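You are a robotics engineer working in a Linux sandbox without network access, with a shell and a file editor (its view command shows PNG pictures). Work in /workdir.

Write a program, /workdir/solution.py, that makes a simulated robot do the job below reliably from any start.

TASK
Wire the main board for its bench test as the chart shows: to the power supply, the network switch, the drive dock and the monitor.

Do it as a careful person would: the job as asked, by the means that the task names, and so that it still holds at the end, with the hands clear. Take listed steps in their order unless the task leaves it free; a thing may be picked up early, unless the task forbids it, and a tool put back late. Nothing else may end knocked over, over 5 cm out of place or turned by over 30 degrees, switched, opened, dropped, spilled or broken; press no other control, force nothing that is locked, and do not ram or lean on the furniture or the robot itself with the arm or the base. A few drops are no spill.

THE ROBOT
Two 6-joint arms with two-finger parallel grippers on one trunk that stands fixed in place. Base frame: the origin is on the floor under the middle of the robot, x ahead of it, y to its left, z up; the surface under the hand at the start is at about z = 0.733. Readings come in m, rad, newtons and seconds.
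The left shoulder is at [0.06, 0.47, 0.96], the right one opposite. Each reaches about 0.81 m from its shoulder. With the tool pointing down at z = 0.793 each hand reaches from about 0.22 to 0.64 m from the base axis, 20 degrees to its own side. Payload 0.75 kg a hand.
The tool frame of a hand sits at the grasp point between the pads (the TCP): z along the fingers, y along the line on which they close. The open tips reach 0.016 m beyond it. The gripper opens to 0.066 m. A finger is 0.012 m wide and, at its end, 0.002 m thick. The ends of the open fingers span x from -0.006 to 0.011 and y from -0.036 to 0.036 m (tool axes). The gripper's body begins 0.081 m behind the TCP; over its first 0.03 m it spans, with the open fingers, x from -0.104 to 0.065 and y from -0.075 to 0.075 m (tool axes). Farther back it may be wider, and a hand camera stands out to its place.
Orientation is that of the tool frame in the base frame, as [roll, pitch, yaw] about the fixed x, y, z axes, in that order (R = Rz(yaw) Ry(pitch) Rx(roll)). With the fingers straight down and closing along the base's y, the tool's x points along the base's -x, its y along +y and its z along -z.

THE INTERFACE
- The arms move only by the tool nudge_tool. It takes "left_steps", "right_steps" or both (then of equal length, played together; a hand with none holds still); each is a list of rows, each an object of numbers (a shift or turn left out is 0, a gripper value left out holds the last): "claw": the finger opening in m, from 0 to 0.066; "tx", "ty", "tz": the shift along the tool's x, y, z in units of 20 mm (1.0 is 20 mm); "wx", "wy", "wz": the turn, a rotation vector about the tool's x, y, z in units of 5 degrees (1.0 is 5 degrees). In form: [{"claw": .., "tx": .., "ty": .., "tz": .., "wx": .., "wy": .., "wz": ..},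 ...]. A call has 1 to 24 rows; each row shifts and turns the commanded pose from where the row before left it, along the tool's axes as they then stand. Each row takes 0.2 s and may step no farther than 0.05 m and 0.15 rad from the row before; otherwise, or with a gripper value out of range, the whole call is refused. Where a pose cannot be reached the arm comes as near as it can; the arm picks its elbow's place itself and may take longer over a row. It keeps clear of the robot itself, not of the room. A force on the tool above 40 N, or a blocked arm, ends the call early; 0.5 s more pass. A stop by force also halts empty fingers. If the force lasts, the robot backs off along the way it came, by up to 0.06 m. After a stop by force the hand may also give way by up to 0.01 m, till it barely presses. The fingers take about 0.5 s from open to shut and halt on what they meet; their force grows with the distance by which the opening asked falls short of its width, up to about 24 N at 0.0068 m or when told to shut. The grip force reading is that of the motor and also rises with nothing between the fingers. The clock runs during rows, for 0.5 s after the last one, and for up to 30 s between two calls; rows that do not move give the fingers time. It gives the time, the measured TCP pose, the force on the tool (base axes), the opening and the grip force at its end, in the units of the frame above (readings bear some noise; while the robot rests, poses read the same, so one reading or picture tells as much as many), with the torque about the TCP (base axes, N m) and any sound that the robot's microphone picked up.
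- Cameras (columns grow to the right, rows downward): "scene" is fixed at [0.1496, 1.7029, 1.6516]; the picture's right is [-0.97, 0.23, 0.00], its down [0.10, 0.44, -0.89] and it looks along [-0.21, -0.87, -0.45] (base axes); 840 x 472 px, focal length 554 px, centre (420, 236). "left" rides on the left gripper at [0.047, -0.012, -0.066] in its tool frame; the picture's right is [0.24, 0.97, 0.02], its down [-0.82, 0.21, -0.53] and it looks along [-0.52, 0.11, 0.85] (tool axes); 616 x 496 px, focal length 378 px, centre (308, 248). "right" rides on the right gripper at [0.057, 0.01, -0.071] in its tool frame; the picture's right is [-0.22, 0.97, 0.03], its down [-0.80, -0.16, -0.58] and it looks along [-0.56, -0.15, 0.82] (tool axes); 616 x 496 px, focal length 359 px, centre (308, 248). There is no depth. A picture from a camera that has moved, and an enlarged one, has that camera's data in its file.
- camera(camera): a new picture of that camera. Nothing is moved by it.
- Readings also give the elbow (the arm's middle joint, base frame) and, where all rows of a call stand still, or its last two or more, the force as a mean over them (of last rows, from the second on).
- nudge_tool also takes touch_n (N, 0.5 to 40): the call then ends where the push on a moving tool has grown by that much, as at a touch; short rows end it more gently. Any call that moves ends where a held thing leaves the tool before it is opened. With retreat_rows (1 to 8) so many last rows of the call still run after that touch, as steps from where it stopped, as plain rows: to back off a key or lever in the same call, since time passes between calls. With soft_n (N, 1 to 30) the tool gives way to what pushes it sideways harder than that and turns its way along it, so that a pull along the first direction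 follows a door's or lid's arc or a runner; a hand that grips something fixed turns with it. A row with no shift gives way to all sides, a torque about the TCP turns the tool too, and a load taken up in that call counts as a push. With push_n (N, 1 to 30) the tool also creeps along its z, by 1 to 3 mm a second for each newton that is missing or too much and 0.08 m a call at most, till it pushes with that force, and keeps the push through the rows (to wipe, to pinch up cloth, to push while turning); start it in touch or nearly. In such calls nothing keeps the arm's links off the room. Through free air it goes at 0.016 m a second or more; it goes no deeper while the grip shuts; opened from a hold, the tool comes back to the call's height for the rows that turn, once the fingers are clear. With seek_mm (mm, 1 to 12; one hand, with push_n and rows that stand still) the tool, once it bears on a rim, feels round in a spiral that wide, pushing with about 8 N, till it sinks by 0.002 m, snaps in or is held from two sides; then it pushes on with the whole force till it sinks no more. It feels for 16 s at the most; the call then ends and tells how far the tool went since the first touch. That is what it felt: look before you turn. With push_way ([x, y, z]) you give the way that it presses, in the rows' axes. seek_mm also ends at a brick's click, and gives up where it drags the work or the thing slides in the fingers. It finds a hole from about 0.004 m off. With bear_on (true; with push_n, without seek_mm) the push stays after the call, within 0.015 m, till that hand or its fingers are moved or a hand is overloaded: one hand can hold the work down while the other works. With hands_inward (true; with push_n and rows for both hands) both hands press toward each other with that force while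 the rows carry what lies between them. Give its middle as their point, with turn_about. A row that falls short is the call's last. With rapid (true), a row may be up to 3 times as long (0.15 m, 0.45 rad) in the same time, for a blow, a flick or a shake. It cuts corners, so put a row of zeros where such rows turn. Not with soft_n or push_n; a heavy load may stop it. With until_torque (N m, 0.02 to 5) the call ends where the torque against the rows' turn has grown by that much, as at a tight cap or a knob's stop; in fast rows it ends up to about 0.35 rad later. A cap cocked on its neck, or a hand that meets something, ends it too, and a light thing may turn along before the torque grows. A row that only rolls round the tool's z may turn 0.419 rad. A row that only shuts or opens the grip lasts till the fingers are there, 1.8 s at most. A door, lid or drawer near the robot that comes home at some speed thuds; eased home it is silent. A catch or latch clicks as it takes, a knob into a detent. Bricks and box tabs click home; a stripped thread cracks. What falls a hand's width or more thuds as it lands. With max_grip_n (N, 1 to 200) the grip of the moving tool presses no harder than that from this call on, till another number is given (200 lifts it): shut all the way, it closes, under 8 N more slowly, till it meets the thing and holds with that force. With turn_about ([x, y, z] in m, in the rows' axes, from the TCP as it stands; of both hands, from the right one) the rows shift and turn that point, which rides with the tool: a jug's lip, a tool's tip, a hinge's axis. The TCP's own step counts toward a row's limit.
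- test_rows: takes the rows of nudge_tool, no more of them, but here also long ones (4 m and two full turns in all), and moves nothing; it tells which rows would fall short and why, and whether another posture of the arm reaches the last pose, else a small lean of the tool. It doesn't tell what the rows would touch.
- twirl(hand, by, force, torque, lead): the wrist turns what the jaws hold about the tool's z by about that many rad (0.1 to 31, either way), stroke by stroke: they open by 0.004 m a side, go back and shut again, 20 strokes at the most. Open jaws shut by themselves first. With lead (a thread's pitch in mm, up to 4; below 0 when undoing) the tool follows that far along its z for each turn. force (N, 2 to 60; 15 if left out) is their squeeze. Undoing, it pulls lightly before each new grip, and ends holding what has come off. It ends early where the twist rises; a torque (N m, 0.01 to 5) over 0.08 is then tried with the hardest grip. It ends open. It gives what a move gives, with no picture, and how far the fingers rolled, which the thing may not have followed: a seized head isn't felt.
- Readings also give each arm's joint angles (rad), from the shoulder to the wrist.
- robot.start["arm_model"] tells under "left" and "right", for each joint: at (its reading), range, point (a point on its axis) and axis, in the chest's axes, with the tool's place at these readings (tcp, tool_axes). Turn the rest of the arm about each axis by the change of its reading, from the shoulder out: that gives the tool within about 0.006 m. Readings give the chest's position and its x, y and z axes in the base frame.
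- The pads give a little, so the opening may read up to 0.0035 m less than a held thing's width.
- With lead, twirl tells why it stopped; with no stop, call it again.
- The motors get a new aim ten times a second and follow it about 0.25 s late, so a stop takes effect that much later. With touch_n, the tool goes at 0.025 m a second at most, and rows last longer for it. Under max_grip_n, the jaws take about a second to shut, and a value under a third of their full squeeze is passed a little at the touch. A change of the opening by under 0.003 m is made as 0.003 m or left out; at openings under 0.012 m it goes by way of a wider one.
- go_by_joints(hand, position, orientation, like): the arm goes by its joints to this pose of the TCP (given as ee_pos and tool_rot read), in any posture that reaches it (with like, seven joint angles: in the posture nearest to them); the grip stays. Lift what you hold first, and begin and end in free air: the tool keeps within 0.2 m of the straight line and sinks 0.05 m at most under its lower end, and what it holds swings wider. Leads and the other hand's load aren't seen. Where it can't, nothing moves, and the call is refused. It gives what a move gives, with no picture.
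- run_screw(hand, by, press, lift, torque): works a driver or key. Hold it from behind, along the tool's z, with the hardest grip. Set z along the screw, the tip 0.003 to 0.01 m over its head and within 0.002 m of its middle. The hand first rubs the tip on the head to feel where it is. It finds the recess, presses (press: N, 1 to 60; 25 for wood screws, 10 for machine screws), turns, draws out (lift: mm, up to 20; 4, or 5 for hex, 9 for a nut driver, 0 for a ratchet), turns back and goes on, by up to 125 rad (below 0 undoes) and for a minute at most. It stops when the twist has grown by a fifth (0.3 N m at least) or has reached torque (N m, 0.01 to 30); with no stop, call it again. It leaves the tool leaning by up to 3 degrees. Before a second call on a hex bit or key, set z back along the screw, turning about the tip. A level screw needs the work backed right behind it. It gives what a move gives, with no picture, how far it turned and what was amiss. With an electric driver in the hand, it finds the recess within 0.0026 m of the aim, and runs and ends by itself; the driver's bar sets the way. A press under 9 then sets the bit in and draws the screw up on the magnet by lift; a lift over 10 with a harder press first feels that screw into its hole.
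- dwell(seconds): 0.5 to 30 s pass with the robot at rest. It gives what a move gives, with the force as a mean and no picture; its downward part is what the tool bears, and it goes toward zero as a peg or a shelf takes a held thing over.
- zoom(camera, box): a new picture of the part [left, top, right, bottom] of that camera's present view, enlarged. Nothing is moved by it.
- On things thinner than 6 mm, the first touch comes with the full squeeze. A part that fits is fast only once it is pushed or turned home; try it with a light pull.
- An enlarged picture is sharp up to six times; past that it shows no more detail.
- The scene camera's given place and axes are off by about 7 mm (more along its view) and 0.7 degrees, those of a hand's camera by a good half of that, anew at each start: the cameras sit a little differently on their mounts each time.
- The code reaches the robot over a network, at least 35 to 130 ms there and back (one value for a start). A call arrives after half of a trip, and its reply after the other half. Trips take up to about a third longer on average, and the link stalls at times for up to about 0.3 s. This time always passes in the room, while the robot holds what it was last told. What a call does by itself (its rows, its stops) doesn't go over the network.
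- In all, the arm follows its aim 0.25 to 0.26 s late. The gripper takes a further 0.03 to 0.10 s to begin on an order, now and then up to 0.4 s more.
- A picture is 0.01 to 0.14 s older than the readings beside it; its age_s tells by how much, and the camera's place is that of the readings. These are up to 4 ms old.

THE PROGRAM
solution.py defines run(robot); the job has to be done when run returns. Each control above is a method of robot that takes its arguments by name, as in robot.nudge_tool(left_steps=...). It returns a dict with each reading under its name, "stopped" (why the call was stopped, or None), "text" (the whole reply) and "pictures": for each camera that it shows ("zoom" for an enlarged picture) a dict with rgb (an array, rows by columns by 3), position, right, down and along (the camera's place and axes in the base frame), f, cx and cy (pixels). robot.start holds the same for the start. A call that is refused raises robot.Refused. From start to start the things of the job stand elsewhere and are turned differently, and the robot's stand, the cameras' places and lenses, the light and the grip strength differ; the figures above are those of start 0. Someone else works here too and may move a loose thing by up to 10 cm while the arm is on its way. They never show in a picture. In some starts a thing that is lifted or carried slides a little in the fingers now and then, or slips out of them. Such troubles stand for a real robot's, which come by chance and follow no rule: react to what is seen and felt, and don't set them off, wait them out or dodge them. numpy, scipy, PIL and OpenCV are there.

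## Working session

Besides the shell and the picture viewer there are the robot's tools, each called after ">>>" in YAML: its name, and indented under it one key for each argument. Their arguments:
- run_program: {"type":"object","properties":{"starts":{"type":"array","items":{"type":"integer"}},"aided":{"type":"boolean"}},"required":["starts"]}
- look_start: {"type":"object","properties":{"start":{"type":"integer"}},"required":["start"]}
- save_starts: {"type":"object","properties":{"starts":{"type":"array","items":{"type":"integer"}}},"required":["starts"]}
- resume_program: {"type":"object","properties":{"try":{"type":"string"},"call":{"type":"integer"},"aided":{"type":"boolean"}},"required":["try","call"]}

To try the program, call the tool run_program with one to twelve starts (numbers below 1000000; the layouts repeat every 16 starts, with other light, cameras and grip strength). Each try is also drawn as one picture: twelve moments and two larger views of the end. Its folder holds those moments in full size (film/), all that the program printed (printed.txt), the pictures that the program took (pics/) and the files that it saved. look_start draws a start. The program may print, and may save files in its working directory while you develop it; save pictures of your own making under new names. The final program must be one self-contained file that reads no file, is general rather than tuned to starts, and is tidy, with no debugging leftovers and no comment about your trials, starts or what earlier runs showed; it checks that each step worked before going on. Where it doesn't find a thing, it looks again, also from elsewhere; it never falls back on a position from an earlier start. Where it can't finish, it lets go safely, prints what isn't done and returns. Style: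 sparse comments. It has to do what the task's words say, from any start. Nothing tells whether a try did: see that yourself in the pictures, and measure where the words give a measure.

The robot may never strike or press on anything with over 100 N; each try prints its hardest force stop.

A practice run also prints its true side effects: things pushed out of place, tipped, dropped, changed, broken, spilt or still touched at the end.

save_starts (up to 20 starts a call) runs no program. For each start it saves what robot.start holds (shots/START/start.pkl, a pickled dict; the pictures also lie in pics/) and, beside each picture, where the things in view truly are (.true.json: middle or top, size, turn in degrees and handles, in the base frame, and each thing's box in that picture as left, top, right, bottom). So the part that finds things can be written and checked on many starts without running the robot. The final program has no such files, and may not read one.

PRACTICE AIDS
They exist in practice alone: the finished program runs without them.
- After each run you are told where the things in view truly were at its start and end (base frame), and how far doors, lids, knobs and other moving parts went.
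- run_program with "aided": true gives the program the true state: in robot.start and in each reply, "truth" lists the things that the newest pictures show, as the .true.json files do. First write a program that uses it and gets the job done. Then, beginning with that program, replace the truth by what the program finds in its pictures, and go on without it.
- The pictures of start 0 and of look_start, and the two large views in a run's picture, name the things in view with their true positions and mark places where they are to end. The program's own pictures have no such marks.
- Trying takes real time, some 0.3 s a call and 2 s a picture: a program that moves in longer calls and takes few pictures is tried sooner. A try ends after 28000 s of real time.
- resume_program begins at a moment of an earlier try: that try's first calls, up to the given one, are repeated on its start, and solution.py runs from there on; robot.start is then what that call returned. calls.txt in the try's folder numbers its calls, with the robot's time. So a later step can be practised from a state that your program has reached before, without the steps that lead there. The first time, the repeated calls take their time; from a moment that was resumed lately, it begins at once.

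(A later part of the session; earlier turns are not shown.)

View /workdir/v/a.png

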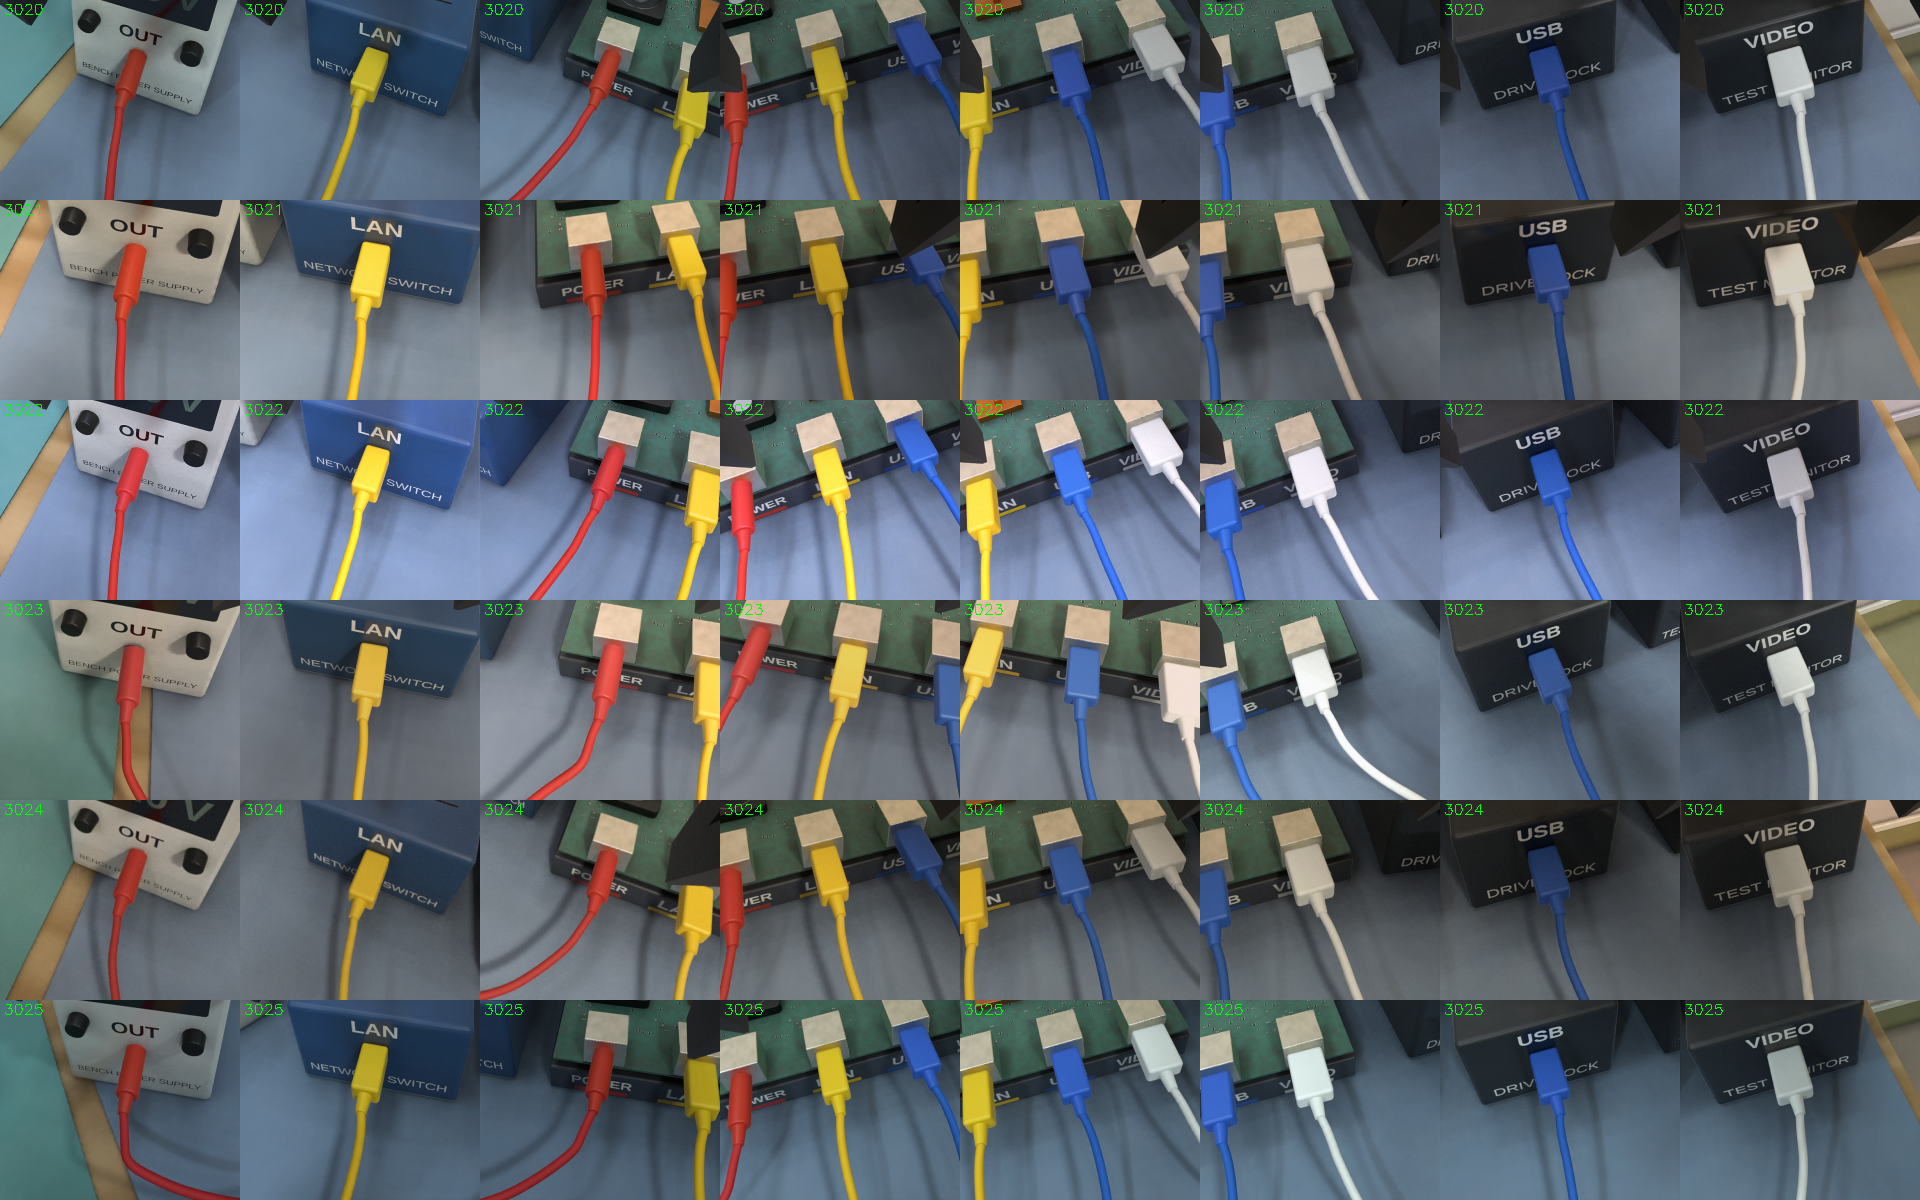

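View /workdir/v/b.png

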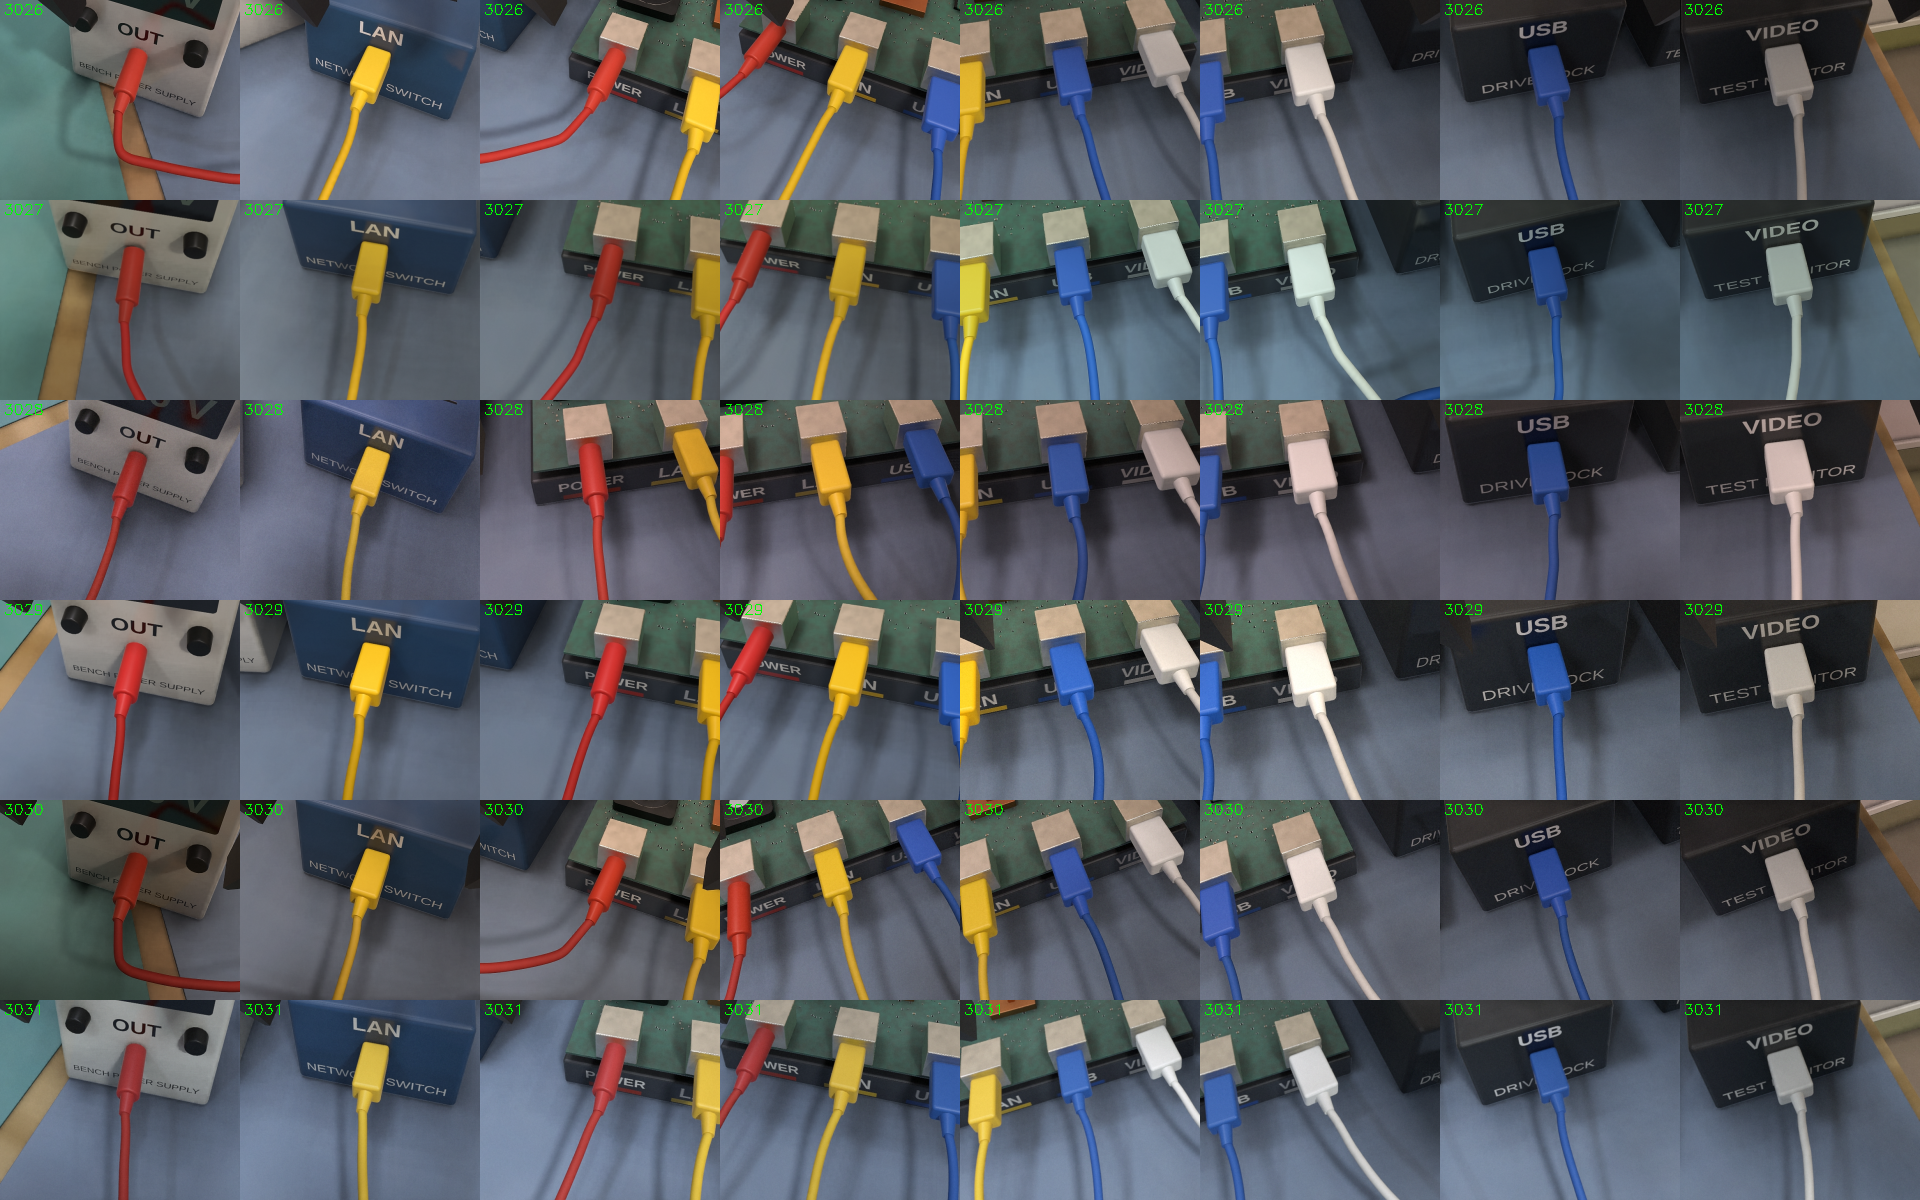

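>>> save_starts:
  starts: [3020,3022,3023,12,28,44,60,76,14,30,46,62,15,31,47,63]

```text
shots/3020: start.pkl, pics/000_scene.true.json, pics/000_right.true.json, pics/000_left.true.json
shots/3022: start.pkl, pics/000_scene.true.json, pics/000_right.true.json, pics/000_left.true.json
shots/3023: start.pkl, pics/000_scene.true.json, pics/000_right.true.json, pics/000_left.true.json
shots/12: start.pkl, pics/000_scene.true.json, pics/000_right.true.json, pics/000_left.true.json
shots/28: start.pkl, pics/000_scene.true.json, pics/000_right.true.json, pics/000_left.true.json
shots/44: start.pkl, pics/000_scene.true.json, pics/000_right.true.json, pics/000_left.true.json
shots/60: start.pkl, pics/000_scene.true.json, pics/000_right.true.json, pics/000_left.true.json
shots/76: start.pkl, pics/000_scene.true.json, pics/000_right.true.json, pics/000_left.true.json
shots/14: start.pkl, pics/000_scene.true.json, pics/000_right.true.json, pics/000_left.true.json
shots/30: start.pkl, pics/000_scene.true.json, pics/000_right.true.json, pics/000_left.true.json
shots/46: start.pkl, pics/000_scene.true.json, pics/000_right.true.json, pics/000_left.true.json
shots/62: start.pkl, pics/000_scene.true.json, pics/000_right.true.json, pics/000_left.true.json
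shots/15: start.pkl, pics/000_scene.true.json, pics/000_right.true.json, pics/000_left.true.json
shots/31: start.pkl, pics/000_scene.true.json, pics/000_right.true.json, pics/000_left.true.json
shots/47: start.pkl, pics/000_scene.true.json, pics/000_right.true.json, pics/000_left.true.json
shots/63: start.pkl, pics/000_scene.true.json, pics/000_right.true.json, pics/000_left.true.json
```

```bash
cd /workdir; cmp solution.py dev/final_044.py && echo same; python3 - <<'E'
import json,glob
seen={}
for f in glob.glob('shots/*/pics/*.true.json'):
    s=int(f.split('/')[1]); d=json.load(open(f))
    L=d if isinstance(d,list) else d.get('things',d)
    for t in (L if isinstance(L,list) else [dict(v,name=k) for k,v in L.items() if isinstance(v,dict)]):
        n=t.get('name','')
        if 'supply' in n or 'wireless' in n:
            seen.setdefault((s%16,n),{k:v for k,v in t.items() if k.startswith(('mid','turn'))})
for k in sorted(seen): print(k,seen[k])
if not seen: print(open(f).read()[:600])
E
```

```text
same
(0, 'bench power supply') {}
(1, 'bench power supply') {}
(2, 'bench power supply') {}
(3, 'bench power supply') {}
(6, 'bench power supply') {}
(8, 'bench power supply') {}
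(9, 'bench power supply') {}
(9, 'wireless card') {}
(11, 'bench power supply') {}
(12, 'bench power supply') {}
(13, 'bench power supply') {}
(14, 'bench power supply') {}
(15, 'bench power supply') {}
```

```bash
cd /workdir && python3 - <<'E'
import json,glob
seen={}
for f in glob.glob('shots/*/pics/*.true.json'):
    s=int(f.split('/')[1]); d=json.load(open(f))
    L=d if isinstance(d,list) else d.get('things',d)
    for t in L:
        n=t.get('name','')
        if 'supply' in n or 'wireless' in n: seen.setdefault((s%16,n),t)
for k in sorted(seen): print(k[0],str(seen[k])[:190])
E
```

```text
0 {'name': 'bench power supply', 'centre': [0.592, 0.293, 0.796], 'size': [0.097, 0.135, 0.127], 'yaw': -97.0, 'tilt': 0, 'foot_top_z': [0.733, 0.86], 'box': [130, 269, 209, 339]}
1 {'name': 'bench power supply', 'centre': [0.61, 0.299, 0.796], 'size': [0.094, 0.13, 0.122], 'yaw': -132.0, 'tilt': 0, 'foot_top_z': [0.735, 0.857], 'box': [94, 256, 145, 309]}
2 {'name': 'bench power supply', 'centre': [0.525, 0.41, 0.8], 'size': [0.098, 0.137, 0.128], 'yaw': -126.0, 'tilt': 0, 'foot_top_z': [0.736, 0.864], 'box': [596, 175, 645, 220]}
3 {'name': 'bench power supply', 'centre': [0.474, 0.413, 0.804], 'size': [0.095, 0.132, 0.123], 'yaw': -91.0, 'tilt': 0, 'foot_top_z': [0.742, 0.865], 'box': [585, 207, 629, 246]}
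6 {'name': 'bench power supply', 'centre': [0.573, 0.362, 0.81], 'size': [0.098, 0.136, 0.127], 'yaw': -124.0, 'tilt': 0, 'foot_top_z': [0.746, 0.873], 'box': [596, 181, 643, 226]}
8 {'name': 'bench power supply', 'centre': [0.539, 0.507, 0.799], 'size': [0.095, 0.132, 0.123], 'yaw': -81.0, 'tilt': 0, 'foot_top_z': [0.738, 0.861], 'box': [606, 188, 654, 230]}
9 {'name': 'bench power supply', 'centre': [0.465, 0.454, 0.789], 'size': [0.094, 0.13, 0.122], 'yaw': -73.0, 'tilt': 0, 'foot_top_z': [0.728, 0.85], 'box': [575, 166, 626, 211]}
9 {'name': 'wireless card', 'centre': [0.406, 0.672, 0.741], 'size': [0.022, 0.03, 0.004], 'yaw': -86.0, 'tilt': 0, 'foot_top_z': [0.739, 0.743]}
11 {'name': 'bench power supply', 'centre': [0.533, 0.432, 0.795], 'size': [0.098, 0.136, 0.127], 'yaw': -84.0, 'tilt': 0, 'foot_top_z': [0.732, 0.859], 'box': [577, 74, 626, 124]}
12 {'name': 'bench power supply', 'centre': [0.517, 0.3, 0.8], 'size': [0.093, 0.13, 0.121], 'yaw': -73.0, 'tilt': 0, 'foot_top_z': [0.739, 0.86], 'box': [597, 210, 642, 248]}
13 {'name': 'bench power supply', 'centre': [0.622, 0.228, 0.809], 'size': [0.098, 0.137, 0.128], 'yaw': -87.0, 'tilt': 0, 'foot_top_z': [0.745, 0.873], 'box': [607, 184, 659, 226]}
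14 {'name': 'bench power supply', 'centre': [0.602, 0.301, 0.806], 'size': [0.095, 0.132, 0.124], 'yaw': -93.0, 'tilt': 0, 'foot_top_z': [0.744, 0.868], 'box': [127, 265, 207, 337]}
15 {'name': 'bench power supply', 'centre': [0.535, 0.414, 0.8], 'size': [0.097, 0.134, 0.126], 'yaw': -73.0, 'tilt': 0, 'foot_top_z': [0.737, 0.863], 'box': [577, 197, 622, 236]}
```

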